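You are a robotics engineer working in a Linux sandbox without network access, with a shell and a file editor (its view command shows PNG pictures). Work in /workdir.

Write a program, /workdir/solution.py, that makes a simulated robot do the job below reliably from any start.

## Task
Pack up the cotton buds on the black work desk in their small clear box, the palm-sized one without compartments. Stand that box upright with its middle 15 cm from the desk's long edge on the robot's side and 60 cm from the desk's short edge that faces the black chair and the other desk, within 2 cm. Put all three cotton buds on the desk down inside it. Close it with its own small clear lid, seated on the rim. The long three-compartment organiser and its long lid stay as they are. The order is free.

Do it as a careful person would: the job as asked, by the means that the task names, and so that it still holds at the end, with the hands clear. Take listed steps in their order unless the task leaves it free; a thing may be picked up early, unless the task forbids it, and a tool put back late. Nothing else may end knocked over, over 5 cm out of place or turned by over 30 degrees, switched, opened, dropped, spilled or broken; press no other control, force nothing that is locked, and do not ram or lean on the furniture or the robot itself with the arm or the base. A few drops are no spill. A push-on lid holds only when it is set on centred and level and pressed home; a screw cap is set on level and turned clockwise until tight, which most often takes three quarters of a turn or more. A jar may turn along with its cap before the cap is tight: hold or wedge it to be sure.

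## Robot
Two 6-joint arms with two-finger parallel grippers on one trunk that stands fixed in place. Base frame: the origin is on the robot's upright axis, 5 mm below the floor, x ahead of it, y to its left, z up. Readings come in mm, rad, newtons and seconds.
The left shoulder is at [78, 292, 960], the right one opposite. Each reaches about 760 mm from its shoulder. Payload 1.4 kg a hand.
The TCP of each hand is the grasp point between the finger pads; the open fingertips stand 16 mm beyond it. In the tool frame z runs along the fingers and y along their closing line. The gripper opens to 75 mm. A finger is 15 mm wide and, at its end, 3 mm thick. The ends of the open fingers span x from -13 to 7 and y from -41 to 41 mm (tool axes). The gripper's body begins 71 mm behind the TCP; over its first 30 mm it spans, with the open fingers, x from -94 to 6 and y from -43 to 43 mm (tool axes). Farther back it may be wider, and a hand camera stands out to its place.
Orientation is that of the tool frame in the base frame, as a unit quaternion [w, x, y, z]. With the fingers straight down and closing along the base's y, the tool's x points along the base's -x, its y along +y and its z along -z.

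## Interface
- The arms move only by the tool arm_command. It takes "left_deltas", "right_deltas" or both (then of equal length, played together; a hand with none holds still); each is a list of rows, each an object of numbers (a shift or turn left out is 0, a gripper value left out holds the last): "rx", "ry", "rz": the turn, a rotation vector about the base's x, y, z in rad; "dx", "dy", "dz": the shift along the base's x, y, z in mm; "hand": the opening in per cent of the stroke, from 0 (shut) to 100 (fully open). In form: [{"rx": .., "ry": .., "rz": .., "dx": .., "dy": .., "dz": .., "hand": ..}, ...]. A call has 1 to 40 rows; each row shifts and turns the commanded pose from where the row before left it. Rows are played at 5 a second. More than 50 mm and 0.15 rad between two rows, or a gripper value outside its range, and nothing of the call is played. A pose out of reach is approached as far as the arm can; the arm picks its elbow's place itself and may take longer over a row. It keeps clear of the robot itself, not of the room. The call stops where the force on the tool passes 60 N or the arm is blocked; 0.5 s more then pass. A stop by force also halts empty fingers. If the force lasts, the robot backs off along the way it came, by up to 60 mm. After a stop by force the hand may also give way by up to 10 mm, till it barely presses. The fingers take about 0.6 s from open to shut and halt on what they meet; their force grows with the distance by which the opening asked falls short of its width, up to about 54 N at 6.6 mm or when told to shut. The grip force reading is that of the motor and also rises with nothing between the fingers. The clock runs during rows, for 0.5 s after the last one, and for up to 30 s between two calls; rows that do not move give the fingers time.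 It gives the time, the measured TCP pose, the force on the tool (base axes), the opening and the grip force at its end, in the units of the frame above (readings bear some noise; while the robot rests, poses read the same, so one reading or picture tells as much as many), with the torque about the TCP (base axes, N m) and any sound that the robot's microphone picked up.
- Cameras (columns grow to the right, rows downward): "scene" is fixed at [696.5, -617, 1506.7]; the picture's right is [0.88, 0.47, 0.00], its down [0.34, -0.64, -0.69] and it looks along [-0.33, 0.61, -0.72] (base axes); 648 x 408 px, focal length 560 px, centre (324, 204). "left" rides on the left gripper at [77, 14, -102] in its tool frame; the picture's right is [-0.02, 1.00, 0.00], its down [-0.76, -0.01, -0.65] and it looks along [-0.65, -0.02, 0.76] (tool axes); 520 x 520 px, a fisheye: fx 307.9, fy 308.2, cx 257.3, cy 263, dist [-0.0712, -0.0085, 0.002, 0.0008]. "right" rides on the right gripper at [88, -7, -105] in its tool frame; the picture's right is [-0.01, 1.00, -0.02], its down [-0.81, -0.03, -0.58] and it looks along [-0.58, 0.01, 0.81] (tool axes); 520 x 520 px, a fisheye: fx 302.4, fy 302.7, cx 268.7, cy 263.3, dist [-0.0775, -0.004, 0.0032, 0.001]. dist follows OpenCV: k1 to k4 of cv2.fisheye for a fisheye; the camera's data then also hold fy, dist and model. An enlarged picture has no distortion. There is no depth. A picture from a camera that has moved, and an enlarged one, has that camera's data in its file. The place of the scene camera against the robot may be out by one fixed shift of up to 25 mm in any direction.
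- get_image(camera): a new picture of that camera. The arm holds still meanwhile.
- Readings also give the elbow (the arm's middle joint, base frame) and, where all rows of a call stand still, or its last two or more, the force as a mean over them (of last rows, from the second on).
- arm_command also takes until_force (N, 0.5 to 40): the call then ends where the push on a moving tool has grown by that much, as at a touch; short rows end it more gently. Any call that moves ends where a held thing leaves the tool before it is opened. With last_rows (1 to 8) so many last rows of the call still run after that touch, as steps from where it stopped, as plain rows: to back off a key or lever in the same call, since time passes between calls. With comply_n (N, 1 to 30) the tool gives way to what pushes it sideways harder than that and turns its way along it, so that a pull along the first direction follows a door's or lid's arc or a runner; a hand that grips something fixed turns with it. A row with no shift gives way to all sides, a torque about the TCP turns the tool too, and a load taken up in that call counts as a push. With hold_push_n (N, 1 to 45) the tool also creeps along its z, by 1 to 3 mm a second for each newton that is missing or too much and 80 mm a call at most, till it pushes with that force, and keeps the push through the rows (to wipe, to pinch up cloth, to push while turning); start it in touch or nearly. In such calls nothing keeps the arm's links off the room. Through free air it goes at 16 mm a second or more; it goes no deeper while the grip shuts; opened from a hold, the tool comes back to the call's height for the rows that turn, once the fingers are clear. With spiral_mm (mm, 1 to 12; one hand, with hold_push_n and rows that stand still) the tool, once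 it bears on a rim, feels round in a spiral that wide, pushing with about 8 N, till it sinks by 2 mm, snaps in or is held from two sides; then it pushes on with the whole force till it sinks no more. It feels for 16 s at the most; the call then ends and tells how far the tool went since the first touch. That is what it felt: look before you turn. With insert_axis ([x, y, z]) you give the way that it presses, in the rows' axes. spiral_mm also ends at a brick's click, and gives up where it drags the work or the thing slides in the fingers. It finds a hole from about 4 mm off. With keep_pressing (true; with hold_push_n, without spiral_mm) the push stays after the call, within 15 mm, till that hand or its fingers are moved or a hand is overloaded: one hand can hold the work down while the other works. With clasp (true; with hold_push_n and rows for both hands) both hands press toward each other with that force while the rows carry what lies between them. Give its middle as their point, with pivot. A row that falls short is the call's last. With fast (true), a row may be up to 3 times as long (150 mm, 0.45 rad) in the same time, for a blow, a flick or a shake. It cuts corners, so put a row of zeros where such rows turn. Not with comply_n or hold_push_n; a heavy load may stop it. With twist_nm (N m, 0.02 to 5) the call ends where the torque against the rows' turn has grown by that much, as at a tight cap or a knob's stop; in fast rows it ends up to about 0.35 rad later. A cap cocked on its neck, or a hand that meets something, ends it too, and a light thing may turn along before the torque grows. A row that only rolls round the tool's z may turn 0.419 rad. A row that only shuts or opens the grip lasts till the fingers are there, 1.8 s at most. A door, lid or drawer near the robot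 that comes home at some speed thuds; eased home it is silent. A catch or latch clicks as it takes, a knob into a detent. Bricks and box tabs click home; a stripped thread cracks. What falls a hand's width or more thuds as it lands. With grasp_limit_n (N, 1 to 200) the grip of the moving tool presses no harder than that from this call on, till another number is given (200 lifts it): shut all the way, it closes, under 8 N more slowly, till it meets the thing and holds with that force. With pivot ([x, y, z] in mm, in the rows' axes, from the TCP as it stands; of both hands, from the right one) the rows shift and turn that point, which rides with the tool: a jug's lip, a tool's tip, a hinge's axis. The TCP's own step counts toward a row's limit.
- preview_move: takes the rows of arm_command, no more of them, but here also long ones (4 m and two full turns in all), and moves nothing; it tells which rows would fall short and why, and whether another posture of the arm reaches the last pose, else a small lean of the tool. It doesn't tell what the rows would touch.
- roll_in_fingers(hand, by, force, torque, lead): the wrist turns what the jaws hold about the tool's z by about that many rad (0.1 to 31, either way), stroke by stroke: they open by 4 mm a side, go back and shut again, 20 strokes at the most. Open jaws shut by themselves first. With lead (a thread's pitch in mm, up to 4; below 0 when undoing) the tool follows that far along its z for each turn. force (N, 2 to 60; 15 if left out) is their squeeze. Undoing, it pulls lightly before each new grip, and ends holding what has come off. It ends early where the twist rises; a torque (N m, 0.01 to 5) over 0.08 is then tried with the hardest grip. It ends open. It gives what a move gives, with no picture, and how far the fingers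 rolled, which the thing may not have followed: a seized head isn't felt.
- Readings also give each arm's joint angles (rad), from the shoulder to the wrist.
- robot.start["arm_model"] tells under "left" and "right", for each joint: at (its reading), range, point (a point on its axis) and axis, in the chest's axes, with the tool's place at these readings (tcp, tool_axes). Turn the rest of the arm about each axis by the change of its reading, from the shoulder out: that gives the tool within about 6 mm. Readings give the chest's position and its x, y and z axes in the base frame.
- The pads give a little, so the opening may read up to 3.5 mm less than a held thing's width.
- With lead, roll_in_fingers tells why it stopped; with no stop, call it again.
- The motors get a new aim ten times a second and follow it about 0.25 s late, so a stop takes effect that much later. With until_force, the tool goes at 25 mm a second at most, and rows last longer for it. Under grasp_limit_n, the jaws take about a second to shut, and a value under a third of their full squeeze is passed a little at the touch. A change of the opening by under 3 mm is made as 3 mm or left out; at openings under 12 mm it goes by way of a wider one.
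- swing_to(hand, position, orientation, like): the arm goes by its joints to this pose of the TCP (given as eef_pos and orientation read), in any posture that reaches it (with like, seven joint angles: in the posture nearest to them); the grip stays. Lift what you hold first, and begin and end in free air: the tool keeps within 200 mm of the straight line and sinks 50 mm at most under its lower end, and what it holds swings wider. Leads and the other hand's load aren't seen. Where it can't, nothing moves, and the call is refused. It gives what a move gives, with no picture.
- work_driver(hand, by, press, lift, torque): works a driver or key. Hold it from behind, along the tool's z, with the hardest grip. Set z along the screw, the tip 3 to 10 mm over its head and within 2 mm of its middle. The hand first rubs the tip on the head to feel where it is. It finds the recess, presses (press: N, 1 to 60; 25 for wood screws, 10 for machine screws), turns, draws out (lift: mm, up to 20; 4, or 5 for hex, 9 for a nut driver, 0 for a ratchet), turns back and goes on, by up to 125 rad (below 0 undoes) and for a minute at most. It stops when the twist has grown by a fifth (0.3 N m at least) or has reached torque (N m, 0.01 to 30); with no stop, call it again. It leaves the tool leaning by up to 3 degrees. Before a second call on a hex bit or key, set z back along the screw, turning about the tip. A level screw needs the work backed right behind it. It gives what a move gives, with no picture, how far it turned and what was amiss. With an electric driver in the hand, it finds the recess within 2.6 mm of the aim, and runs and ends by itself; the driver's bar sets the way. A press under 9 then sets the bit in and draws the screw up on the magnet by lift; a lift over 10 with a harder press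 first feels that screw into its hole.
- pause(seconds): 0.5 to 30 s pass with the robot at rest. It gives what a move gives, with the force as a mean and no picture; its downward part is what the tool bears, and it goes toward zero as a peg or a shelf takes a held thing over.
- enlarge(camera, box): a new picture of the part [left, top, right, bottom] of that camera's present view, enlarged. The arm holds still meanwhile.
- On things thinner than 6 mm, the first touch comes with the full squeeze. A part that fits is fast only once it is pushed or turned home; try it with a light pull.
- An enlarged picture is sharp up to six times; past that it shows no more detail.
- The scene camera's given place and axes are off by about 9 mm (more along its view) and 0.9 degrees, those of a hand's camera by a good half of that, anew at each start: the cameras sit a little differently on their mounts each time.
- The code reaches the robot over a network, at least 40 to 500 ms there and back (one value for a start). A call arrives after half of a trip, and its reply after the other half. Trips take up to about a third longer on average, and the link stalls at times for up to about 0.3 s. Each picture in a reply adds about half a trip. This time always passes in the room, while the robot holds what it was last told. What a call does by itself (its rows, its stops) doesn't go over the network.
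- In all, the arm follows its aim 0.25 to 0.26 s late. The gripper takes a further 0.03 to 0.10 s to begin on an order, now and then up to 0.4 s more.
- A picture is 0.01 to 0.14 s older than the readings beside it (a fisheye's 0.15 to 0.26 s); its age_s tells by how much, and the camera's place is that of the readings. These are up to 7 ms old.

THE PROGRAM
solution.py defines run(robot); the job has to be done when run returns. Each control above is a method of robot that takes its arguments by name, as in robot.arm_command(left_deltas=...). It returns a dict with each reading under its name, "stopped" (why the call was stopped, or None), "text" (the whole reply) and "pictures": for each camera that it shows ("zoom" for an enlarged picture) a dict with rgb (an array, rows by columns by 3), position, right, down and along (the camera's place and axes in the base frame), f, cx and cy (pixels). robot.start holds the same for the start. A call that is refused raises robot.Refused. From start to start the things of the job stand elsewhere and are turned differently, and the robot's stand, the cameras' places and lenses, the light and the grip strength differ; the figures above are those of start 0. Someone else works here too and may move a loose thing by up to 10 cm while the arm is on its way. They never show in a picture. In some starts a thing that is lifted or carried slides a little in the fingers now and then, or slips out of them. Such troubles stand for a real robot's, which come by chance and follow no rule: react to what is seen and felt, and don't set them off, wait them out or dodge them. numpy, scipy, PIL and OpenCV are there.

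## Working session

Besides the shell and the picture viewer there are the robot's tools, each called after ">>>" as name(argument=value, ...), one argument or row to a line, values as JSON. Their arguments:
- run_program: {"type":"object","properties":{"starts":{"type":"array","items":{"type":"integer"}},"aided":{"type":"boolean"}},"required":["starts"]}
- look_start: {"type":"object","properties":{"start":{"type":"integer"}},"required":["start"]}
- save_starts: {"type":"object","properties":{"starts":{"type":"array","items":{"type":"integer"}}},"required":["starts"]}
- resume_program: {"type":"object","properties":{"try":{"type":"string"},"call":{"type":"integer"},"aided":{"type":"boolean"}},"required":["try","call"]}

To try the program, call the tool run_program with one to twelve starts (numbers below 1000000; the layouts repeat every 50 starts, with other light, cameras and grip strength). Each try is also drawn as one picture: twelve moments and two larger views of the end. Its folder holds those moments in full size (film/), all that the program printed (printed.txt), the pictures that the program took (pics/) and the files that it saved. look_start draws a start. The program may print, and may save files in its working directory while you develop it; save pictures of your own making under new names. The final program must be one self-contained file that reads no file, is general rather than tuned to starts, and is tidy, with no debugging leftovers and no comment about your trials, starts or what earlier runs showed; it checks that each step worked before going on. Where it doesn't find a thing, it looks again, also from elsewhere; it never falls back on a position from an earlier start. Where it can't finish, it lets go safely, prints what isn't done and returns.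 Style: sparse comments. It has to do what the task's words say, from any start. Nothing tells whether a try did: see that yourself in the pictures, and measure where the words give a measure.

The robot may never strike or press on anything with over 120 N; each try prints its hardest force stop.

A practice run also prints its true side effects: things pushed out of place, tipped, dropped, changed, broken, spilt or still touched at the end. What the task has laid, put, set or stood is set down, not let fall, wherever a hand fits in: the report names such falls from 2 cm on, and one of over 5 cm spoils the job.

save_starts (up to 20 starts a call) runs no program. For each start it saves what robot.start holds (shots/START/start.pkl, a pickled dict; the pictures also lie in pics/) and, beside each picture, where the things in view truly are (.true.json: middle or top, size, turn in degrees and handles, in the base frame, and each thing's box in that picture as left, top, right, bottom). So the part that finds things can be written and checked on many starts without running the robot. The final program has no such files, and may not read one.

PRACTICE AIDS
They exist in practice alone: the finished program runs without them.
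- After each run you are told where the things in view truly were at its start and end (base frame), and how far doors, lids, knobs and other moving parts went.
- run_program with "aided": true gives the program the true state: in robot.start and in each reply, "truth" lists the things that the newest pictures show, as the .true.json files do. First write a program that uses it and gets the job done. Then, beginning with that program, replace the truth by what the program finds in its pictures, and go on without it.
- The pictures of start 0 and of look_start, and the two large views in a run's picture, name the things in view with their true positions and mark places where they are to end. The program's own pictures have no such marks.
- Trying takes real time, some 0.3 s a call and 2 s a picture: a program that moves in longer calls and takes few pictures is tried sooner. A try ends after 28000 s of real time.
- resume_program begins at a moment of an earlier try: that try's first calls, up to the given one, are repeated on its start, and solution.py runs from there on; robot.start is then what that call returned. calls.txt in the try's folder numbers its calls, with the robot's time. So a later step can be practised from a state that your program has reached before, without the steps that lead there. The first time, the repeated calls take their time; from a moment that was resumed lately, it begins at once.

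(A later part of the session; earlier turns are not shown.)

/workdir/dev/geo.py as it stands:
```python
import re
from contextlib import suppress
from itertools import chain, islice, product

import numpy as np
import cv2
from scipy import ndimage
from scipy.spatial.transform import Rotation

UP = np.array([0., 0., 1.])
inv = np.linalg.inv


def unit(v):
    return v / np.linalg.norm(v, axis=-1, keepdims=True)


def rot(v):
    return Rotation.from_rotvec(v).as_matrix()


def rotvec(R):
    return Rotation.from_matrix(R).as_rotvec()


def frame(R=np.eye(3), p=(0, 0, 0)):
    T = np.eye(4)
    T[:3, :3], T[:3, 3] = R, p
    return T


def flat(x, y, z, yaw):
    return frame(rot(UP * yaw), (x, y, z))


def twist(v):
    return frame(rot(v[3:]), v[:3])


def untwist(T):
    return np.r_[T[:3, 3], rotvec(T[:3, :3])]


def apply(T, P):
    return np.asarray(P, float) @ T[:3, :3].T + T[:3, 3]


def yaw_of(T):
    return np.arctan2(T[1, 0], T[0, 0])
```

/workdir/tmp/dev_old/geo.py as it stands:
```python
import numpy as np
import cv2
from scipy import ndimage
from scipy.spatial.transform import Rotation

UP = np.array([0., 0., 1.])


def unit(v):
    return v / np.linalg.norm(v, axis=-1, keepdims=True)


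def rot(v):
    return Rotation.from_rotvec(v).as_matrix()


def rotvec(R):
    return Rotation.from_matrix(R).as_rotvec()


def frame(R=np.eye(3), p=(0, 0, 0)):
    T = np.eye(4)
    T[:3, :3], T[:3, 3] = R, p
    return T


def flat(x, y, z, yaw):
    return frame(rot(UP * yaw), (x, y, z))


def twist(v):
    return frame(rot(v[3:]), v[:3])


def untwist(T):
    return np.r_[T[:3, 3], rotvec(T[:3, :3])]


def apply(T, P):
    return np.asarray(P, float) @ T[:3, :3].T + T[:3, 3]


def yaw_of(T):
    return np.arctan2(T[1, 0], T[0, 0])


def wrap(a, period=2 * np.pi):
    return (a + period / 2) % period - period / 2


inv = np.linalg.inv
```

View /workdir/runs/141_start1225/film.png

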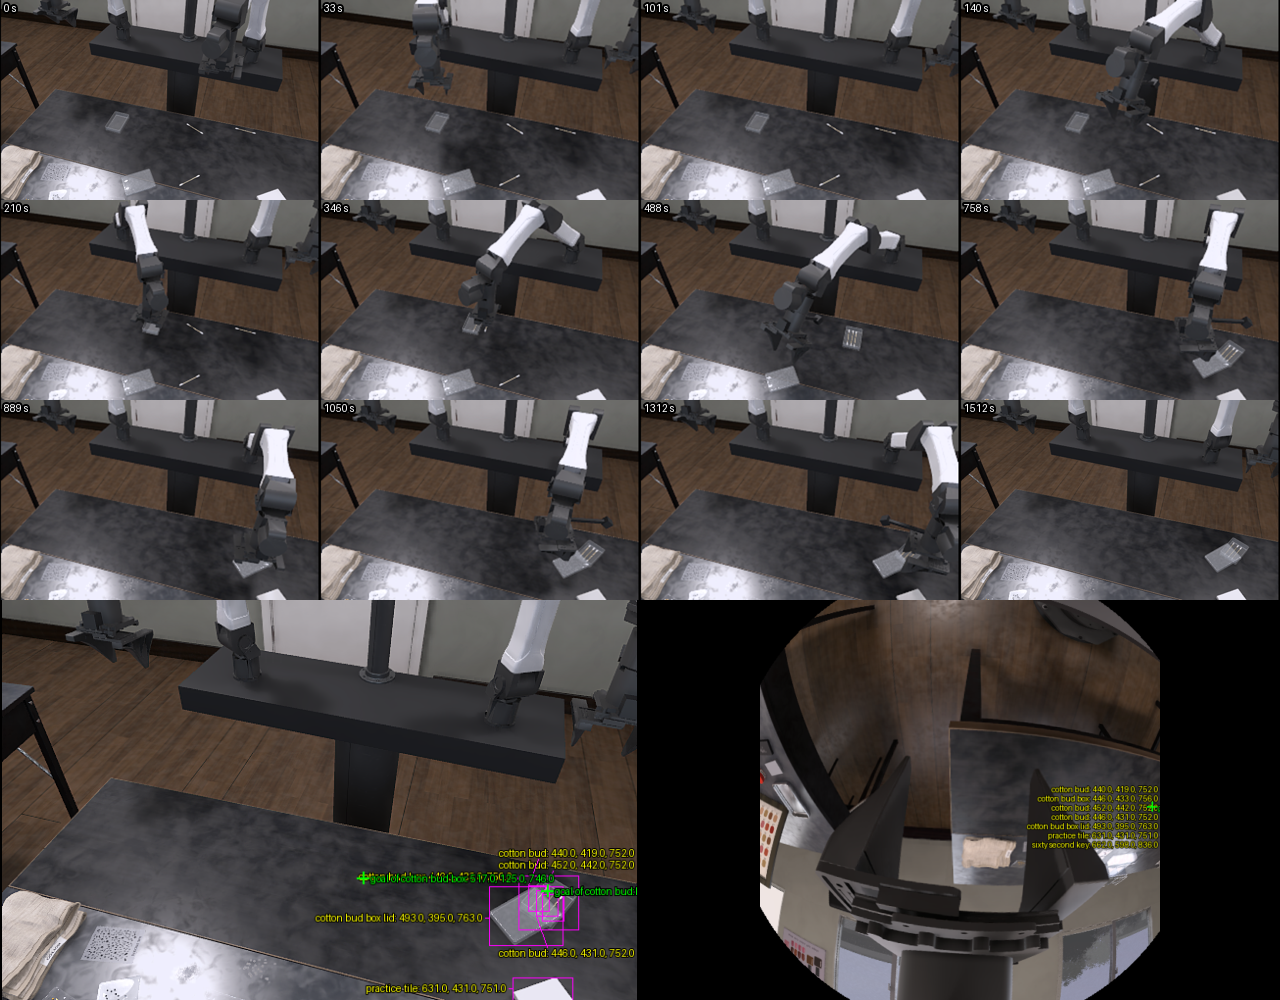

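```bash
cd /workdir && cat dev/job.py
```

```text
from world import *  #dev


SLOTS = (10., -10., 0.)
PRESS = 45.
CLEAR_OF_BODY = 395.
FINGER_ROOM = list(product((-8, 8, 24), (-48, -38, 38, 48), [0]))
FAR_EDGE, TIPPED = np.array([43., 0., -19.]), 1.3


def over(T, height, pitch):
    """Tool pose with the fingertips that high over the thing at T, closing across it, leaning toward its x."""
    R = T[:3, :3] @ rot((0, -pitch, 0)) @ DOWN
    return frame(R, apply(T, (-4, 0, height)) - R @ TIP)


def best_place(places, cost):
    place = min(places, key=cost, default=None)
    if place is None:
        raise GiveUp('there is no free place within reach')
    return place


class Job(World):
    def __init__(self, robot):
        super().__init__(robot)
        self.held = self.lost_at = self.worker = self.brought_to = None
        self.blind_spots, self.pressed, self.clings, self.remedies = [], False, False, 0
        self.pulls, self.skids = {}, set()

    def persist(self, step, tries):
        """Repeats the step till it reports its aim as reached."""
        trouble = 'it took too many tries'
        for _ in range(tries):
            try:
                self.put_back()
                if step():
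                    return
            except Setback as setback:
                trouble = setback
                dbg('SETBACK', setback)
        raise GiveUp(trouble)

    def survey(self):
        for arm in self.arms:
            for turn in (0, 0.3, -0.3):
                arm.go(frame(rot(UP * turn) @ rot((0, -1.1, 0)) @ DOWN, (480, arm.side * 330, 1100)), 950)
                if arm.calibrate():
                    break
            arm.park()
        self.find(BOX)
        self.acquaint(self.nearest(self.place('box')[:3, 3]))
        self.measure_desk()
        self.find(LID)
        return True

    def acquaint(self, arm):
        if arm not in self.studied:
            if not self.study(arm, BOX):
                self.find(BOX)
                raise Setback('the box was moved')
            self.studied.append(arm)

    def spots(self):
        corner = self.place('corner')
        grid = [corner @ flat(x, y, 0, 0) for x in range(90, 215, 20) for y in range(200, 900, 20)]
        return [T for T in grid if T[0, 3] > CLEAR_OF_BODY + 20]

    def is_cramped(self, T):
        """Whether a box at T is too near the robot's body or the desk's edge for its lid to be nudged."""
        return T[0, 3] < CLEAR_OF_BODY or (inv(self.place('corner')) @ T)[0, 3] < 45

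    def pitch_for(self, arm, *places, pitches=(0.1, 0.2, 0.3)):
        """The least lean with which the arm can hold a box or lid at all the places, or None."""
        return next((p for p in pitches if all(arm.reaches(over(arm.facing(T), 30, p)) for T in places)), None)

    def crowding(self, shell, start, end):
        """Cost of the other things' nearness to the shell's straight way and to its end."""
        other = mate(shell)
        points = np.vstack([apply(self.place(other.name), other.footprint)]
                           + [apply(T, np.linspace(*BUD_ENDS, 5)) for T in self.buds])
        gaps = np.array([shell.gap(T, points) for T in straight(start, end, 15)])
        return 15 * max(0, 45 - gaps[-1]) + 8 * np.maximum(0, 12 - gaps).sum()

    def drag(self, P, to):
        """Slides the thing whose top is at P till that point is over to, pressing with the shut fingertips.
        If P is just out of reach, they start as near to it as they can."""
        to = np.r_[to[:2], P[2]]
        for short, tilt, roll, arm in product(range(0, 45, 4), np.r_[0.1:0.95:0.1, 0.96], ROLLS, self.arms):
            R = arm.leaning(P, tilt, roll)
            start, end = (frame(R, Q - R @ TIP) for Q in (P + short * unit(to - P), to))
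            if arm.reaches(start) and arm.reaches(end):
                break
        else:
            raise GiveUp('a thing lies out of reach')
        dbg('DRAG', arm.name, tilt, roll, P[:2], to[:2], short)
        self.move(arm, shifted(start, 10 * UP), 0, within=2)
        arm.shift(-24 * UP, 3)
        end = arm.as_read(end)
        arm.play(straight(arm.aim, shifted(end, -14 * UP), 8))
        for _ in range(8):
            miss = (end - arm.reading)[:3, 3] * (1, 1, 0)
            dbg('   miss', miss, arm.force)
            if np.linalg.norm(miss) < 3:
                break
            arm.shift(miss, 4)
        arm.shift((arm.reading - arm.aim)[:3, 3] * (1, 1, 0), 6)
        arm.lift(25)
        show()

    def slide_lid(self, way, on_box):
        """Slides the lid, with the box if it is on that, along the way or a part of it. The fingertips creep over
        the light lid as they pull it, and would flip it at its edge. Once they skid, they push it from behind."""
        T, length, ahead = self.place('lid'), np.linalg.norm(way[:2]), unit(way * (1, 1, 0))
        P, arm, pull = T[:3, 3], self.nearest(T[:3, 3]), self.pulls.get(on_box)
        if pull and np.linalg.norm(P - pull[0]) < 0.35 * pull[1] - 4:
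            self.skids.add(on_box)
        edge = 0.5 / np.max(abs(ahead @ T[:3, :2]) / LID.size[:2])
        room = min(12, 712 - arm.distance(P - edge * ahead))
        if on_box in self.skids and room > 1:
            length, start = min(length, 65), P - (edge + room) * ahead
        else:
            behind = 0 if on_box else np.clip(660 - arm.distance(P), -14, 14)
            if not on_box:
                length = min(length, (24 + behind) * (1 if room > 1 and not pull else 2.6))
            self.pulls[on_box], start = (P, length), P + LID.size[2] * UP - behind * ahead
        self.drag(start, start + length * ahead)
        self.assume(LID, shifted(T, (1 if on_box else 0.85) * length * ahead))

    def fetch(self, shell, arm):
        """Drags the shell toward a free place where the arm can grasp it. A lid on the desk may end farther out."""
        def stretch(S):
            return max(0, arm.distance(S[:3, 3]) - 480)

        def is_handy(S):
            if not stretch(S):
                return arm.distance(S[:3, 3]) > 330
            farther = shifted(S, 25 * unit(np.r_[S[:2, 3] - arm.chain.base, 0]))
            return shell is LID and not self.lid_raised and stretch(S) < 50 and self.pitch_for(arm, farther)
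        T = self.place(shell.name)
        ends = (flat(*S[:3, 3], yaw_of(T)) for S in self.spots() if np.linalg.norm((S - T)[:2, 3]) > 15)
        end = best_place(filter(is_handy, ends),
                         lambda S: np.linalg.norm(S - T) + 2 * stretch(S) + self.crowding(shell, T, S))
        if shell is LID:
            self.slide_lid((end - T)[:3, 3], False)
        else:
            self.drag(T[:3, 3] + FLOOR * UP, end[:3, 3])
            self.assume(BOX, end)

    def close_on(self, arm, width, force):
        """Shuts the fingers on a thing that wide; where they drag on the desk, the hand eases off."""
        self.held = arm, arm.pose, min(arm.width, STROKE)
        for _ in range(3):
            with suppress(Setback):
                arm.grip(0, force)
            if arm.width < width + 2:
                break
            dbg('EASE', arm.width)
            arm.shift(5 * UP)

    def let_go(self, arm, opening):
        arm.grip(opening)
        self.held = None
        arm.lift(35)

    def put_back(self):
        """Sets what a hand may still hold down where it was taken up."""
        if self.held:
            arm, origin, opening = self.held
            arm.lift(max(0, origin[2, 3] + 32 - arm.pose[2, 3]))
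            arm.go(shifted(origin, 6 * UP), origin[2, 3] + 40)
            arm.shift(-6 * UP, 2)
            self.let_go(arm, opening)

    def confirm(self, arm, shell):
        """Takes a last look from close by. Where that failed before though the shell was there, it needn't succeed."""
        P = self.place(shell.name)[:3, 3]
        if not self.sight(arm, shell) and all(np.linalg.norm(P - Q) > 8 for Q in self.blind_spots):
            self.blind_spots.append(P)
            raise Setback(f'the {shell.name} was moved')

    def take(self, shell, arm, pitch, behind=0):
        """Grasps the shell across its width, that far behind its middle, and returns its pose in the tool's frame."""
        on_box = shell is LID and self.lid_raised
        self.move(arm, over(arm.facing(self.place(shell.name)), 45, pitch), STROKE)
        if not on_box:
            self.confirm(arm, shell)
        T, other = arm.facing(self.place(shell.name)), mate(shell)
        if not on_box and other.gap(self.place(other.name), apply(T, FINGER_ROOM)) < 2:
            self.fetch(LID, self.locate(LID))
            raise Setback('the lid lay too near the box')
        arm.go(over(T @ flat(-behind, 0, 0, 0), shell.size[2] + 6, pitch), within=1.2)
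        arm.shift(-(shell.size[2] + (6 if on_box else 8)) * UP, 2)
        if (left := apply(inv(T) @ arm.pose, TIP)[2]) > 4 and arm.force[2] < 7:
            dbg('   lower', left)
            arm.shift(-min(left, 9) * UP, 2)
        self.close_on(arm, shell.size[1], 12)
        dbg('TAKE', shell.name, arm.name, pitch, arm.width, untwist(inv(T) @ arm.pose)[:3], arm.force)
        if abs(arm.width - shell.size[1] + 1) > 3:
            self.let_go(arm, STROKE)
            raise Setback(f'the fingers missed the {shell.name}')
        return inv(arm.pose) @ T

    def bring_box(self, *users):
        """Carries the box to a free place that is handy for these arms, and within the first one's reach."""
        def cost(start, end):
            stretch = max(380, *(user.distance(end[:3, 3]) for user in users))
            return stretch + 0.3 * np.linalg.norm(end[:3, 3] - self.goal) + self.crowding(BOX, start, end)
        self.locate(BOX)
        T = self.place('box')
        arm = users[0] if self.pitch_for(users[0], T) else self.nearest(T[:3, 3])
        if not self.pitch_for(arm, T):
            self.fetch(BOX, arm)
        else:
            self.acquaint(arm)
            spots = sorted((S for S in self.spots() if np.linalg.norm(S - T) > 15), key=lambda S: cost(S, S))
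            spots = islice((S for S in spots if self.pitch_for(arm, T, S) and self.pitch_for(users[0], S)), 25)
            end = best_place(spots, lambda S: cost(T, S))
            dbg('BRING', arm.name, users[0].name, T[:2, 3], end[:2, 3])
            grasp = self.take(BOX, arm, self.pitch_for(arm, T, end))
            tool = shifted(arm.facing(end), 6 * UP) @ inv(grasp)
            try:
                arm.lift(12)
                arm.go(tool, step=20)
                arm.shift(-14 * UP, 2)
            finally:
                self.assume(BOX, arm.pose @ grasp)
            self.let_go(arm, STROKE)
        show()
        self.locate(BOX)

    def bud_grasp(self, arm, bud):
        """The bud's pose as the fingers will take it and their pitch, as upright as the reach allows, or None."""
        options = product(np.arange(0.15, 0.6, 0.1), (0, .15, -.15, .3, -.3), (0, .2, -.2), (0, np.pi))
        for pitch, side, slack, end in sorted(options, key=lambda o: o[0] + 2 * abs(o[1]) + 2 * abs(o[2])):
            T = arm.facing(bud) @ flat(0, 0, 0, end + slack) @ frame(rot((side, 0, 0)))
            if arm.reaches(over(T, 15, pitch)) and arm.reaches(over(arm.facing(self.place('box')), 30, pitch)):
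                return T, pitch
        return None

    def pick_bud(self, arm, bud):
        """Grasps and lifts the bud; returns its pose in the tool's frame."""
        bud = self.inspect_bud(arm, bud)
        plan = self.bud_grasp(arm, bud)
        if (plan is None or self.misses) and arm.distance(bud[:3, 3]) > 560:
            P, inward = bud[:3, 3] - 2 * UP, arm.near_side(bud) * bud[:3, 1]
            self.misses = 0
            self.drag(P - np.interp(arm.distance(P), (580, 680), (14, 25)) * inward, P + 60 * inward)
            raise Setback('a bud lay out of reach')
        if plan is None:
            raise Setback('the box lay out of reach')
        T, pitch = plan
        depth = 12 + 12 * pitch + 20 * abs(T[2, 1]) + 3 * (self.misses % 3)
        self.misses += 1
        opening = 13 if BOX.gap(self.place('box'), [bud[:3, 3]]) < 22 else 22
        dbg('PICK', arm.name, pitch, np.degrees(untwist(inv(arm.facing(bud)) @ T)[3:]))
        self.move(arm, shifted(over(T, -2, pitch), 35 * UP), opening)
        seen = self.sight_bud(arm, bud, 20)
        if seen is not None:
            if abs(seen[:2, 0] @ bud[:2, 0]) < 0.99:
                raise Setback('a bud was moved')
            T = frame(T[:3, :3], seen[:3, 3])
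        self.move(arm, shifted(over(T, -2, pitch), 8 * UP), within=1.5)
        arm.shift(-depth * UP, 2)
        dbg('   down', untwist(inv(over(T, -2, pitch)) @ arm.pose)[:3], arm.force)
        self.close_on(arm, 4, 16)
        arm.lift(22)
        dbg('   width', arm.width); show('cotton bud')
        return self.centre_bud(arm, inv(over(np.eye(4), -2, pitch)))

    def pick_leaning(self, arm, bud):
        """Like pick_bud, for a bud that leans on the rim: it is grasped where the fingers clear the walls."""
        box, bud = self.place('box'), arm.facing(bud)
        stick = apply(inv(box) @ bud, np.outer((0, 5, -5, 10, -10, 15, -15), (1, 0, 0)))
        room = np.array([27, 16 + self.misses % 4, 99])
        clear = np.clip(stick, -room, room)
        P = clear[np.argmin(np.linalg.norm(clear - stick, axis=1))]
        T = flat(*apply(box, P), yaw_of(bud))
        self.misses += 1
        self.move(arm, over(T, 34 - P[2], 0.3), 13, within=1.5)
        arm.shift((P[2] - 38) * UP, 3)
        dbg('TUCK', P, apply(inv(box) @ arm.pose, TIP), arm.force)
        if apply(inv(T) @ arm.pose, TIP)[2] > 1:
            arm.lift(25)
            raise Setback('a bud leans on the rim, too near a wall')
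        self.close_on(arm, 4, 16)
        grasp = inv(arm.pose) @ bud
        grasp[1, 3] = 0
        arm.lift(25)
        dbg('   tucked', arm.width, untwist(grasp))
        return self.centre_bud(arm, grasp)

    def centre_bud(self, arm, grasp):
        """Corrects the grasp by where the held bud's near end is seen."""
        T = arm.pose @ grasp
        offset = bud_offset(arm.look(apply(T, [(-50, 0, 0), (-10, 0, 0)]), 10), T)
        dbg('   end', offset)
        if offset is None or offset < -4 and arm.width < 0.3:
            raise Setback('the bud is not in the fingers')
        return grasp @ flat(offset, 0, 0, 0)

    def approach_box(self, arm, grasp, ahead, aside, height):
        """Brings the held thing beside the box and returns the box's pose as seen from there."""
        box = arm.facing(self.place('box'))
        arm.go(box @ flat(ahead, aside * arm.near_side(box), height, 0) @ inv(grasp))
        self.confirm(arm, BOX)
        return arm.facing(self.place('box'))

    def lay_bud(self, arm, grasp, ahead):
        taken = apply(inv(arm.facing(self.place('box'))), np.reshape([T[:3, 3] for T in self.packed], (-1, 3)))[:, 1]
        slot = max(SLOTS, key=lambda y: abs(taken - y).min(initial=99))
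        T = self.approach_box(arm, grasp, 0, 55, 22) @ flat(ahead, slot, 26, 0)
        grasp = self.centre_bud(arm, grasp)
        arm.go(T @ inv(grasp), arm.pose[2, 3] + 26, within=1.2)
        arm.shift(-24 * UP, 3)
        dbg('   in', untwist(inv(T) @ arm.pose @ grasp)[:3], arm.force)
        self.packed.append(T)
        self.let_go(arm, 13)

    def fill_box(self):
        """Puts one more bud in; true once all three are seen to lie in the box."""
        leaning = self.count_packed(self.worker)
        if len(self.packed) == 3:
            return True
        if not leaning and len(self.buds) < 3 - len(self.packed):
            self.find_buds(3 - len(self.packed), self.lost_at)
        buds = leaning or self.buds
        if not buds:
            raise GiveUp('a bud was not found')
        box = self.place('box')
        pairs = [(arm, k) for k, bud in enumerate(buds) for arm in self.arms
                 if arm.distance(bud[:3, 3]) < 500 or arm is self.nearest(bud[:3, 3])]
        arm, k = min(pairs, key=lambda p: p[0].distance(buds[p[1]][:3, 3]) + 999 * (not self.pitch_for(p[0], box)))
        if not self.pitch_for(arm, box) or not leaning and BOX.gap(box, [buds[k][:3, 3]]) < 11:
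            self.worker = None
            self.bring_box(arm, *self.arms)
            return False
        self.acquaint(arm)
        if not self.pitch_for(arm, self.place('box')):
            return False
        self.worker, self.lost_at = arm, buds[k][:3, 3]
        grasp = self.pick_leaning(arm, buds[k]) if leaning else self.pick_bud(arm, buds.pop(k))
        try:
            self.lay_bud(arm, grasp, 1 if leaning else -1.5)
        finally:
            self.lost_at = arm.pose[:3, 3]
        self.misses = 0
        return False

    def inspect_bud(self, arm, bud):
        for roll in ROLLS:
            if self.peer(bud[:3, 3], 220, roll, arm) and (seen := self.sight_bud(arm, bud, 35)) is not None:
                return seen
        if (seen := self.sight_bud(self.overview(), bud, 35)) is None:
            raise Setback('a bud was moved')
        return seen

    def centre_lid(self, arm, grasp):
        """Corrects the grasp by how the lid is seen to sit between the fingers."""
        view, spread = arm.look(apply(grasp, LID.points), 12, arm.eye_mount), (6, 1, 5, .01, .06, .01)
        starts = [fit_shell(view, LID, grasp @ flat(x, 0, -2, 0), spread)[0] for x in (-7, 0, 7)]
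        seen, _, score = max((fit_shell(view, LID, T, spread) for T in starts), key=lambda fit: fit[2])
        dbg('HELD', score, untwist(inv(grasp) @ seen) * (1, 1, 1, 57, 57, 57))
        if arm.width < LID.size[1] - 5:
            raise Setback('the lid is not in the fingers')
        return seen if score > 0.3 else grasp

    def lay_lid(self, arm):
        """Lays the lid on the rim, a little toward the arm, so that two sides of its skirt drop past the walls."""
        grasp = self.take(LID, arm, self.pitch_for(arm, self.place('lid'), self.place('box')) or 0.35)
        self.lid_lifted, self.worker = True, arm
        arm.lift(max(12, self.desk + 26 - (arm.pose @ grasp)[2, 3]))
        try:
            box = self.approach_box(arm, grasp, 15, 84, 30)
        except Setback:
            self.clings = self.lid_raised
            raise
        grasp = self.centre_lid(arm, grasp)
        arm.go(box @ flat(-3.5, 3.5 * arm.near_side(box), 24, 0) @ inv(grasp), arm.pose[2, 3] + 16, within=1.2)
        arm.shift(-5 * UP, 2)
        self.assume(LID, arm.pose @ grasp)
        dbg('ON', untwist(inv(box) @ arm.pose @ grasp) * (1, 1, 1, 57, 57, 57), arm.force)
        self.let_go(arm, STROKE)
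        rel(self, 'FREE')
        self.remedies = 0
        self.nudge_lid(arm.near_side(box) * box[:3, 1])

    def nudge_lid(self, side):
        """Pushes the lid from that side till its skirt bears on the wall, which centres it.
        The push is brisk, so that the light box stays behind for that long. From beyond the desk, it starts higher."""
        lid = self.place('lid')
        P = np.r_[lid[:2, 3], self.desk + 11] + side * (LID.size[:2] @ abs(side @ lid[:3, :2]) / 2 + 70)
        rise = 15 * UP * (apply(inv(self.place('corner')), P)[0] < 12)
        self.pressed = False
        for arm, pitch in product(sorted(self.arms, key=lambda arm: arm is not self.worker), np.arange(0.1, 0.65, 0.1)):
            across = arm.facing(flat(*P, np.arctan2(side[0], -side[1])))
            R = rot(0.25 * np.cross(UP, side)) @ over(across, 0, pitch)[:3, :3]
            start = frame(R, P - R @ TIP)
            if arm.reaches(start) and arm.reaches(shifted(start, -110 * side)):
                self.move(arm, shifted(start, rise), 0, within=2.5)
                self.assume(LID, shifted(lid, -42 * side))
                self.assume(BOX, shifted(self.place('box'), -30 * side))
                arm.play([shifted(arm.aim, -way * side - rise) for way in (55, 110, 110)], fast=True)
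                dbg('   pushed', arm.name, pitch, apply(arm.pose, TIP)[2] - self.desk, rise[2])
                arm.shift(22 * side + 8 * UP, 5)
                arm.shift(40 * UP)
                rel(self, 'NUDGE')
                return
        dbg('NUDGE unreachable')

    def free_lid(self, arm):
        """Frees a lid that is wedged toward the arm: stands the box by it on its far edge and pushes it down.
        The hand stays right over that edge, and gives up if it strays, so that the box cannot topple."""
        def tipped(T, angle):
            return T @ frame(rot((0, angle, 0)), FAR_EDGE) @ frame(p=-FAR_EDGE) @ inv(grasp)
        grasp = self.take(LID, arm, 0.93, 16)
        arm.grip(0, 35)
        lid = arm.pose @ grasp
        ends = [shifted(frame(lid[:3, :3], S[:3, 3]), 20 * UP, turn * UP)
                for S in self.spots() for turn in np.r_[-1.4, -1.2:1.3:0.4, 1.4]]
        ends.sort(key=lambda T: np.linalg.norm(difference(T, lid) * (1, 1, 1, 0, 0, 70)))
        end = next((T for T in ends if arm.reaches(tipped(T, 0)) and arm.reaches(tipped(T, TIPPED))), None)
        if end is not None:
            dbg('TIP', difference(end, lid))
            arm.play(straight(arm.aim, arm.as_read(end @ inv(grasp)), 8))
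            self.assume(LID, arm.pose @ grasp)
            arm.aim = arm.reading
            way = [tipped(arm.aim @ grasp, angle) for angle in np.linspace(0, TIPPED, 18)]
            arm.play(way + way[-1:])
            state(self, 'TIPPED', arm)  #dbg
            places = [arm.pose[:3, 3]]
            for k in range(10):
                way += arm.strained((places[0] - places[-1]) * (.3, .3, 0) - 5 * UP, 2)
                arm.play(way[-2:] + way[-1:])
                places.append(arm.pose[:3, 3])
                state(self, 'PUSHED %.1f %.1f %.1f' % (*((places[-1] - places[0])[:2] @ end[:2, :2]), places[-1][2] - places[-2][2]), arm)  #dbg
                has_slid = k > 1 and places[-2][2] - places[-1][2] > 4.4
                if has_slid or arm.force[2] > 32 or np.linalg.norm((places[-1] - places[0])[:2]) > 4:
                    break
            arm.play(way[::-1])
        self.let_go(arm, STROKE)
        rel(self, 'FREED')

    def press_lid(self, arm):
        lid = arm.facing(self.place('lid'))
        T = flat(*lid[:2, 3], self.desk, yaw_of(lid))
        self.move(arm, over(T, 38, self.pitch_for(arm, T) or 0.45), 30, within=2)
        arm.shift(-18 * UP, 4)
        way = [arm.aim] + arm.strained(-PRESS * UP)
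        self.pressed = True
        with suppress(Setback):
            arm.play(way + way[-1:] * 2 + way[::-1])
        dbg('PRESS', untwist(inv(T) @ arm.pose)[:3], arm.force)
        arm.lift(25)
        rel(self, 'PRESSED')

    def cover_box(self):
        """Takes the next step toward getting the lid off the desk and onto the box."""
        arm, self.worker = self.nearest(self.place('lid')[:3, 3]), None
        if self.lid_raised:
            self.fetch(LID, arm)
            return
        if not self.fill_box():
            return
        box = self.place('box')
        if not self.pitch_for(arm, box):
            self.bring_box(arm)
        elif self.is_cramped(box) or arm.distance(box[:3, 3]) > 440 and self.brought_to is not arm:
            self.bring_box(arm)
            self.brought_to = arm
        elif arm not in self.studied:
            self.acquaint(arm)
        elif not self.pitch_for(arm, self.place('lid'), box):
            self.fetch(LID, arm)
        else:
            self.lay_lid(arm)

    def close_box(self):
        """Takes the next step toward a closed box; true once the lid is pressed home and seen to be seated."""
        arm = self.locate(LID, self.worker if self.lid_lifted else None)
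        if self.lid_rest[2, 3] < SEATED - 3:
            self.cover_box()
            return False
        askew = self.lid_rest[2, 2] < 0.99
        if not askew:
            self.assume(BOX, self.place('lid'), 5)
        if not self.pitch_for(arm, self.place('box')):
            self.fetch(LID, arm)
            return False
        seated, low_ends, low_sides = self.lie_of_lid(arm)
        if seated and self.pressed:
            return True
        self.remedies += 1
        wedged = not low_sides and any(end @ arm.facing(self.place('lid'))[:3, 0] < 0 for end in low_ends)
        clings, self.clings = self.clings, False
        if not seated and self.is_cramped(shifted(self.place('box'), (20, 0, 0))):
            self.fetch(LID, arm)
        elif wedged and (clings or self.remedies > 3 and self.remedies % 3 == 1):
            self.free_lid(arm)
            self.press_lid(self.locate(LID, arm))
        elif not seated and (askew or self.remedies % 3 == 0 or not low_ends + low_sides):
            self.lay_lid(arm)
        elif low_ends and low_sides:
            self.nudge_lid(*(low_sides if self.remedies % 3 == 1 else low_ends))
        else:
            if not seated:
                self.nudge_lid(*low_ends, *low_sides)
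            self.press_lid(self.locate(LID, arm))
        return False

    def place_box(self):
        """Slides the closed box toward its goal; true once it is seen to stand there."""
        self.locate(LID)
        if self.lid_rest[2, 3] < SEATED - 3:
            self.persist(self.close_box, 24)
        P = self.place('lid')[:3, 3]
        dbg('GOAL', P - self.goal, err(self, None))
        if np.linalg.norm((P - self.goal)[:2]) < (9 if self.skids else 6):
            return True
        self.slide_lid(self.goal - P, True)
        return False

    def retire(self):
        for step in (self.put_back, self.left.park, self.right.park):
            for _ in range(3):
                with suppress(Setback):
                    step()


def run(robot):
    job = Job(robot)
    steps = [(job.survey, 4, 'finding the box, its lid and its place'), (job.fill_box, 20, 'putting the buds in'),
             (job.close_box, 24, 'closing the box'), (job.place_box, 16, 'standing the box at its place')]
    try:
        while steps:
            job.persist(*steps[0][:2])
            steps.pop(0)
    except Exception as reason:
        import traceback; dbg(traceback.format_exc())  #dbg
        print(f'Stopped, as {reason}. Not done:', '; '.join(name for *_, name in steps))
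    finally:
        job.retire()
    verdict(job)  #dbg
```

```bash
cd /workdir && cat dev/world.py; cat tmp/pseudo.py tmp/track.py tmp/pm.py
```

```text
from arm import *  #dev


WORK_ZONE = np.array([(240., -480.), (800., 520.)])
LOOKOUTS = [(450, -250), (450, 0), (450, 250), (620, -150), (620, 100), (600, 330)]
ROLLS = (0., 1.4, -1.4)
TRIM = 3.  # The long edge's wood-coloured trim looks like the floor.
GOAL = (150. - TRIM, 600., 0.)
FLOOR, SEATED = 4., 15.


class World:
    """What is known about the desk and the things on it, and how to look for them."""

    def __init__(self, robot):
        self.belief = Belief()
        self.belief.set('desk', 750., [15])
        self.arms = self.left, self.right = [Arm(robot, self.belief, name) for name in ('left', 'right')]
        self.scene = Scene(robot, self.belief)
        self.studied, self.buds, self.packed, self.misses = [], [], [], 0
        self.lid_lifted, self.lid_rest = False, np.eye(4)

    @property
    def desk(self):
        return self.belief['desk'][0]

    @property
    def lid_raised(self):
        return self.lid_rest[2, 3] > 0

    def place(self, name):
        x, y, yaw = self.belief[name]
        return flat(x, y, self.desk, yaw) @ (self.lid_rest if name == 'lid' else np.eye(4))

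    def assume(self, shell, T, doubt=30.):
        self.belief.set(shell.name, (*T[:2, 3], yaw_of(T)), (doubt, doubt, doubt / 60))

    def nearest(self, P):
        return min(self.arms, key=lambda arm: arm.distance(P))

    def move(self, arm, T, opening=None, within=None):
        """Moves an empty hand clear over all things, with the other arm out of the way."""
        (self.left if arm is self.right else self.right).park()
        far = np.linalg.norm(T[:2, 3] - arm.pose[:2, 3]) > 200
        arm.go(T, self.desk + (130 if far else 65), opening, within)

    def peer(self, P, distance, roll=0., arm=None):
        """Brings a hand camera over P and returns its arm, or None if that is out of reach."""
        arm = arm or self.nearest(P)
        T = arm.vantage(np.array([P[0], P[1], self.desk]), distance, roll)
        if T is None:
            return None
        self.move(arm, T, STROKE)
        return arm

    def overview(self):
        """The fixed camera, with the arms out of its view and its pose corrected by the open box."""
        for arm in self.arms:
            arm.park()
        if self.studied and not self.lid_lifted:
            self.sight(self.scene, BOX, 55)
        return self.scene

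    def lookouts(self, near=None):
        """Yields one camera after another, each set to see a part of the desk."""
        for roll in ROLLS[:2] if near is not None else ():
            if arm := self.peer(near, 320, roll):
                yield arm
        yield self.overview()
        for roll, P in product(ROLLS, np.array(LOOKOUTS)):
            if arm := self.peer(P, 330, roll):
                yield arm

    def chart(self, camera, z, step):
        view = camera.look()
        radius = 1000 if camera is self.scene else 330
        return Map(view, z, *np.clip([view.eye[:2] - radius, view.eye[:2] + radius], *WORK_ZONE), step)

    def take_in(self, camera, shell, view, T, info, score):
        """Corrects the belief with the pose T that was fitted in the view, unless the two disagree."""
        floor = np.diag(np.square([.25, .25, .4, .005, .005, .003])) * max(1, 1 + 30 * (0.7 - score)) ** 2
        root = np.linalg.cholesky(inv(inv(info + 1e-6 * np.eye(6)) + floor)).T
        back = inv(T) @ view.T
        return self.belief.update(camera.states + [shell.name, 'desk'],
                                  lambda: root @ untwist(back @ inv(camera.eye()) @ self.place(shell.name)), 5)

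    def recognise_loose_lid(self, view, T, reach):
        """Fits of a lid that may lie on the desk at T, lie on the box or lean on it, likeliest first."""
        def rank(fit):
            x, y, z = apply(inv(box), fit[0][:3, 3])
            just_the_box = np.hypot(x, y) < 15 and (z < 6 or fit[0][2, 2] < 0.985)
            return fit[2] + 0.15 * (12 < z < 22) + 0.025 * min(0, z + 1) - 0.3 * just_the_box
        box = self.place('box')
        to_box = (box - T)[:3, 3]
        near = BOX.gap(box, [T[:3, 3]]) < 90
        starts = [(T, 0.05), (shifted(T, (SEATED + 1) * UP), 0.2 if near else 0.05)]
        if near and np.linalg.norm(to_box) > 35:
            starts.append((shifted(T, 10 * UP, 0.3 * np.cross(unit(to_box), UP)), 0.1))
        return sorted((fit for S, slant in starts for fit in recognise(view, LID, S, reach, slant)), key=rank)[::-1]

    def recognise_on_desk(self, camera, view, shell, T, reach):
        """Fits of the shell near T, best first. An arm that is not calibrated yet tries the box at several depths."""
        unsure = shell is BOX and camera not in self.studied + [self.scene]
        starts = [shifted(T, nearer * unit(view.eye - T[:3, 3])) for nearer in ((0, 20, 40, -20) if unsure else (0,))]
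        return sorted((fit for S in starts for fit in recognise(view, shell, S, reach)), key=lambda fit: -fit[2])

    def sight(self, camera, shell, reach=15., unknown=False):
        """Looks for the shell within reach (mm) of its believed place and corrects the belief. Returns the score."""
        T = self.place(shell.name)
        view = camera.look(apply(T, shell.points), reach + 6)
        if view is None:
            return 0
        on_desk = flat(*T[:2, 3], self.desk, yaw_of(T))
        loose = shell is LID and self.lid_lifted
        fits = (self.recognise_loose_lid(view, on_desk, reach) if loose
                else self.recognise_on_desk(camera, view, shell, on_desk, reach))
        if not fits:
            dbg('see', camera.name, shell.name, 'NOT')
            return 0
        S, info, score = fits[0]
        rest = inv(flat(*S[:2, 3], self.desk, yaw_of(S))) @ S
        raised = loose and rest[2, 3] > 6
        dbg('see', camera.name, shell.name, score, (S - T)[:2, 3], untwist(rest)[2:5] * (1, 57, 57))
        if shell is LID and is_speckled(view, S):
            return 0
        doubtful = unknown or loose or np.linalg.norm((S - T)[:2, 3]) > 55
        if doubtful and not raised and not tells_apart(view, shell, S, score):
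            return 0
        if shell is LID:
            self.lid_rest = rest if raised else np.eye(4)
        if raised or S[:2, 0] @ T[:2, 0] < 0 or not self.take_in(camera, shell, view, S, info, score):
            dbg('   moved', self.belief.misfit)
            self.assume(shell, S)
            if not raised and not self.take_in(camera, shell, view, S, info, score):
                self.assume(shell, T)
                return 0
        dbg('   misfit', self.belief.misfit, 'err', err(self, shell))
        return score

    def inspect(self, shell, distance, reach, arm=None, unknown=False):
        """Tries to sight the shell from several sides; returns the arm that looked at it, or None."""
        P = self.place(shell.name)[:3, 3]
        arm = arm or self.nearest(P)
        if any(self.peer(P, distance, roll, arm) and self.sight(arm, shell, reach, unknown) for roll in ROLLS):
            return arm
        # On shiny ground the flat lid may show only from the fixed camera's side.
        return arm if shell is LID and self.sight(self.overview(), shell, reach, True) else None

    def find(self, shell):
        """Searches the desk for the shell till a closer look confirms it."""
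        near = self.place(shell.name)[:3, 3] if shell.name in self.belief else None
        refuted = []
        for camera in self.lookouts(near):
            for score, T in match_shell(self.chart(camera, self.desk, 2.5), shell, 4):
                dbg('cand', camera.name, shell.name, score, T[:2, 3], np.degrees(yaw_of(T)))
                if score > 0.5 and sum(np.linalg.norm(T[:2, 3] - P) < 35 for P in refuted) < 2:
                    self.assume(shell, T, 50)
                    if self.inspect(shell, 280, 55, unknown=True):
                        return
                    refuted.append(T[:2, 3])
        raise GiveUp(f'the {shell.name} was not found')

    def locate(self, shell, arm=None):
        """Takes a close look at the shell, after a search if it is gone. Returns the arm that looks at it."""
        if seer := self.inspect(shell, 190, 22, arm):
            return seer
        self.find(shell)
        if seer := self.inspect(shell, 190, 22) or self.inspect(shell, 280, 22):
            return seer
        raise Setback(f'the {shell.name} was lost from sight')

    def study(self, arm, shell):
        """Sees the shell from several sides, which also calibrates the arm."""
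        views = zip((0., 1.2, -1.2, 0.), (260, 200, 200, 170), (50, 30, 30, 15))
        return sum(bool(self.peer(self.place(shell.name)[:3, 3], distance, roll, arm)) and self.sight(arm, shell, reach)
                   for roll, distance, reach in views) >= 2

    def sight_edge(self, arm, view, axis, P, reach):
        """Takes in the desk's long (axis 0) or short (1) edge, if it shows within reach of where it is expected."""
        m = Map(view, self.desk, P[:2] - 120 - reach, P[:2] + 120 + reach, 2.)
        local = apply(inv(self.place('corner')), m.P)
        allowed = abs(local[..., axis]) < reach
        if axis:
            allowed &= abs(local[..., 0] - 120) < 110
        points = find_edge(m, axis, allowed)
        if points is None:
            dbg('no edge', axis)
            return False
        rays = (points - view.eye) @ view.T[:3, :3]

        def residual():
            eye = inv(self.place('corner')) @ arm.eye()
            d = rays @ eye[:3, :3].T
            return (eye[axis, 3] - d[:, axis] * eye[2, 3] / d[:, 2]) / 2
        ok = self.belief.update(arm.states + ['corner', 'desk'], residual, 5)
        dbg('edge', axis, ok, self.belief.misfit, 'goal err', err(self, None))
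        return ok

    def measure_desk(self):
        """Finds the desk's corner on the chair's side, and confirms it by its edges abreast of the goal."""
        def confirm(arm, axis, spot):
            Q = apply(self.place('corner'), spot)
            views = (arm.look() for roll in ROLLS if self.peer(Q, 220, roll, arm))
            return any(self.sight_edge(arm, view, axis, Q, 50) for view in views)
        arm = self.right
        for y, roll in product((-470, -360, -580), ROLLS):
            P = np.array([380., y])
            self.belief.set('corner', (330, -550, 0), (100, 200, 0.1))
            if self.peer(P, 330, roll, arm):
                view = arm.look()
                if (self.sight_edge(arm, view, 0, P, 130) and self.sight_edge(arm, view, 1, P, 200)
                        and confirm(arm, 1, (GOAL[0], 0, 0)) and confirm(arm, 0, (0, GOAL[1] - 100, 0))):
                    confirm(self.left, 0, (0, GOAL[1], 0))
                    return
        raise GiveUp("the desk's edges were not found")

    @property
    def goal(self):
        return apply(self.place('corner'), GOAL)

    def sight_bud(self, camera, T, reach):
        """Pose of the loose bud within reach (mm) of T, or None."""
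        T = flat(*T[:2, 3], self.desk + 2, yaw_of(T))
        view = camera.look(apply(T, BUD_ENDS), reach + 22)
        if view is None:
            return None
        m = Map(view, T[2, 3], T[:2, 3] - 60 - reach, T[:2, 3] + 60 + reach, 1.5)
        guesses = sorted((S for _, S in match_buds(m, 3)), key=lambda S: np.linalg.norm(S - T))
        fits = (fit_bud(view, S) for S in guesses + [T])
        alone = (S for S, score in fits if score > 0.3)
        crowded = (spanning(ends) for S in guesses[:1] for ends, whole in buds_around(view, S) if whole)
        bud = next((S for S in chain(alone, crowded) if BOX.gap(self.place('box'), [S[:3, 3]]) > 0), None)
        dbg('bud', camera.name, None if bud is None else buderr(apply(bud, BUD_ENDS)))
        return bud

    def find_buds(self, count, near=None):
        """Searches till that many buds are known to lie outside the box."""
        def is_new(T):
            return all(np.linalg.norm((T - B)[:2, 3]) > (30 if abs(T[:2, 0] @ B[:2, 0]) > 0.95 else 12)
                       for B in self.buds)
        for camera in self.lookouts(near):
            for score, T in match_buds(self.chart(camera, self.desk + 2, 1.5)):
                if score > 0.25 and is_new(T) and BOX.gap(self.place('box'), [T[:3, 3]]) > 0:
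                    dbg('budcand', score, T[:2, 3])
                    T = self.sight_bud(camera, T, 8)
                    if T is not None and is_new(T):
                        self.buds.append(T)
                    if len(self.buds) >= count:
                        return

    def look_inside(self, arm):
        """Poses, in the box's frame, of the buds in it. An end is up on the rim if it seems to lie beyond a wall,
        or if it is the near end of a foreshortened bud."""
        box, buds = self.place('box'), []
        view = arm.look(apply(box, BOX.points), 10)
        for ends, _ in buds_around(view, shifted(box, (FLOOR + 2) * UP)):
            ends, eye = apply(inv(box), ends), apply(inv(box), view.eye)
            on_rim = np.any(abs(ends[:, :2]) > BOX.size[:2] / 2 - 0.5, axis=1, keepdims=True)
            if not on_rim.any() and np.linalg.norm(ends[1] - ends[0]) < BUD_LENGTH - 2 - self.misses / 2:
                on_rim[np.argmin(np.linalg.norm(ends - eye, axis=1))] = True
            buds.append(spanning(ends + on_rim * (eye - ends) * (BOX.size[2] - FLOOR) / (eye[2] - FLOOR)))
        return [T for T in buds if BOX.gap(np.eye(4), [T[:3, 3]]) == 0][:3]

    def count_packed(self, arm=None):
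        """Looks into the box and notes the buds that lie down in it. Returns those that lean on its rim."""
        arm = self.locate(BOX, arm)
        buds = self.look_inside(arm)
        for roll in ROLLS[1:]:
            if len(buds) >= len(self.packed):
                break
            if self.peer(self.place('box')[:3, 3], 190, roll, arm) and self.sight(arm, BOX):
                buds = max(buds, self.look_inside(arm), key=len)
        self.packed = [self.place('box') @ T for T in buds if T[2, 3] < FLOOR + 5]
        dbg('PACKED', len(self.packed), len(buds), [np.r_[T[:3, 3], yaw_of(T)] for T in buds]); show('cotton bud', 'cotton bud box')
        return [self.place('box') @ T for T in buds if T[2, 3] >= FLOOR + 5]

    def lie_of_lid(self, arm):
        """Whether the lid lies level on its seat, and the ends and long sides toward which it slopes down."""
        fits = {score: self.place('lid') for roll in ROLLS if self.peer(self.place('lid')[:3, 3], 190, roll, arm)
                and (score := self.sight(arm, LID, 6)) and self.lid_raised}
        if not fits:
            raise Setback('the lid was lost from sight')
        seen = [T for score, T in fits.items() if score > max(fits) - 0.08]
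        normal, middle = np.median(seen, axis=0)[:3, 2:].T
        slope = np.median([np.ptp(apply(T, LID.footprint)[:, 2]) for T in seen])
        self.assume(LID, frame(seen[-1][:3, :3], middle), 3)
        ground = flat(*middle[:2], self.desk, yaw_of(seen[-1]))
        self.lid_rest = inv(ground) @ frame(rot(np.cross(UP, normal)) @ ground[:3, :3], middle)
        dbg('LIE', slope, self.lid_rest[2, 3], normal * 57)
        ends, sides = ([d for d in (axis, -axis) if d @ normal > 0.03] for axis in ground[:3, :2].T)
        seated = len(fits) > 1 and slope < 2.8 and self.lid_rest[2, 3] < SEATED + 3 and not ends + sides
        return seated, ends, sides
"""Replays an unlogged try from its pictures: pseudo.py RUN START.pkl|log.pkl LASTCALL"""
import sys,pickle,glob,os,json; sys.path.insert(0,'/workdir/tmp')
import dbgsol as S, numpy as np, cv2
from scipy.spatial.transform import Rotation
def replay(run,startfile,last):
    start=pickle.load(open(startfile,'rb'))
    if isinstance(start,list): start=start[0][2]
    start=dict(start); start.pop('truth',None)
    calls=[l.split() for l in open('runs/%s/calls.txt'%run)]
    nums=[int(c[0]) for c in calls if c[3] in('enlarge','get_image')]
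    files=[f for f in sorted(glob.glob('runs/%s/pics/*.png'%run),key=lambda f:int(os.path.basename(f).split('_')[0])) if not os.path.basename(f).startswith('000')]
    jobs=[]; o=S.Job.__init__
    def init(s,r): o(s,r); jobs.append(s)
    S.Job.__init__=init
    class Fake:
        Refused=RuntimeError
        def __init__(s): s.start=start; s.k=0; s.w={'left':74.9,'right':74.9}
        def pic(s):
            if s.k>=len(files) or nums[s.k]>last: raise S.EndOfLog
            p=json.load(open(files[s.k][:-3]+'json')); p['rgb']=cv2.imread(files[s.k])[...,::-1]; S.dbg('PIC',nums[s.k]); s.k+=1; return p
        def get_image(s,camera): return dict(text='',stopped=None,pictures={camera:s.pic()})
        def enlarge(s,camera,box): return dict(text='',stopped=None,pictures={'zoom':s.pic()})
        def arm_command(s,**k):
            n='left' if 'left_deltas' in k else 'right'; a=getattr(jobs[-1],n); T=a.aim
            if s.k and nums[s.k-1]>=last: raise S.EndOfLog
            h=k[n+'_deltas'][0].get('hand')
            if h is not None: s.w[n]=h*.749 if h else {12:59.5,16:1.4}.get(k.get('grasp_limit_n'),0.)
            R=S.camera_frame(json.load(open(files[s.k][:-3]+'json')))@S.inv(a.mount)
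            if np.linalg.norm((R-T)[:3,3])<60 and np.linalg.norm((R-T)[:3,:3])<.3: T=R
            q=Rotation.from_matrix(T[:3,:3]).as_quat()
            return {'text':'','stopped':None,n+'_eef_pos':T[:3,3].copy(),n+'_orientation':np.r_[q[3],q[:3]],n+'_grip_width':s.w[n],n+'_contact_force':[0,0,8]}
    try: S._run(S.Rec(Fake()))
    except S.EndOfLog: pass
    S.Job.__init__=o
    return jobs[-1]
if __name__=='__main__':
    j=replay(sys.argv[1],sys.argv[2],int(sys.argv[3]))
    print('\n'.join(l for l in S._OUT if '] go' not in l and ' fit ' not in l))
import sys,glob,os,json,numpy as np,cv2
run,a,b,z=sys.argv[1],int(sys.argv[2]),int(sys.argv[3]),float(sys.argv[4])
calls=[l.split() for l in open('runs/%s/calls.txt'%run)]
nums=[int(c[0]) for c in calls if c[3] in('enlarge','get_image')]
files=[f for f in sorted(glob.glob('runs/%s/pics/*.png'%run),key=lambda f:int(os.path.basename(f).split('_')[0])) if not os.path.basename(f).startswith('000')]
for n,f in zip(nums,files):
    if a<=n<=b:
        p=json.load(open(f[:-3]+'json')); h,w=cv2.imread(f).shape[:2]
        d=np.array(p['right'])*(w/2-p['cx'])/p['f']+np.array(p['down'])*(h*.6-p['cy'])/p['f']+np.array(p['along']); e=np.array(p['position'])
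        print(n,(e+d*(z-e[2])/d[2])[:2].round().astype(int),end='; ')
import sys,glob,os,cv2,numpy as np
run,cols,size=sys.argv[1],int(sys.argv[2]),int(sys.argv[3]); want=list(map(int,sys.argv[4:]))
calls=[l.split() for l in open('runs/%s/calls.txt'%run)]
nums=[int(c[0]) for c in calls if c[3] in('enlarge','get_image')]
files=[f for f in sorted(glob.glob('runs/%s/pics/*.png'%run),key=lambda f:int(os.path.basename(f).split('_')[0])) if not os.path.basename(f).startswith('000')]
print(len(nums),len(files)); M=dict(zip(nums,files)); T=[]
if len(want)==2: want=[n for n in nums if want[0]<=n<=want[1]]
for n in want:
    im=cv2.imread(M[n]); s=size/max(im.shape[:2]); im=cv2.resize(im,None,fx=s,fy=s,interpolation=cv2.INTER_AREA)
    t=np.zeros((size,size,3),np.uint8); t[:im.shape[0],:im.shape[1]]=im[:size,:size]; cv2.putText(t,str(n),(3,16),0,.55,(0,255,255),2); T.append(t)
while len(T)%cols: T.append(T[0]*0)
cv2.imwrite('tmp/a.png',np.vstack([np.hstack(T[i:i+cols]) for i in range(0,len(T),cols)]))
```

```bash
cd /workdir && awk '{print substr($0,1,150)}' runs/141_start1225/calls.txt | sed -n 175,200p; cat build.sh
```

```text
175 461.1 s enlarge
176 466.8 s arm_command
177 470.4 s arm_command
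178 474.1 s arm_command
179 476.7 s arm_command
180 478.0 s arm_command
181 479.6 s arm_command
182 481.0 s arm_command
183 483.0 s arm_command
184 487.6 s arm_command
185 487.7 s enlarge
186 492.6 s arm_command
187 492.7 s enlarge
188 493.8 s enlarge
189 499.6 s arm_command
190 503.2 s arm_command
191 505.7 s arm_command
192 507.1 s arm_command
193 508.9 s arm_command
194 510.4 s arm_command
195 512.4 s arm_command
196 517.0 s arm_command
197 517.1 s enlarge
198 521.8 s arm_command
199 521.8 s enlarge
200 522.8 s enlarge
#!/bin/bash
# usage: build.sh part... ; development build with the call recorder
cd /workdir/dev; cat geo.py vis.py arm.py world.py "$@" | grep -v '#dev$' | sed 's/^def run(robot)/def _run(robot)/' > ../solution.py; cat rec.py >> ../solution.py; python3 -m py_compile ../solution.py
```

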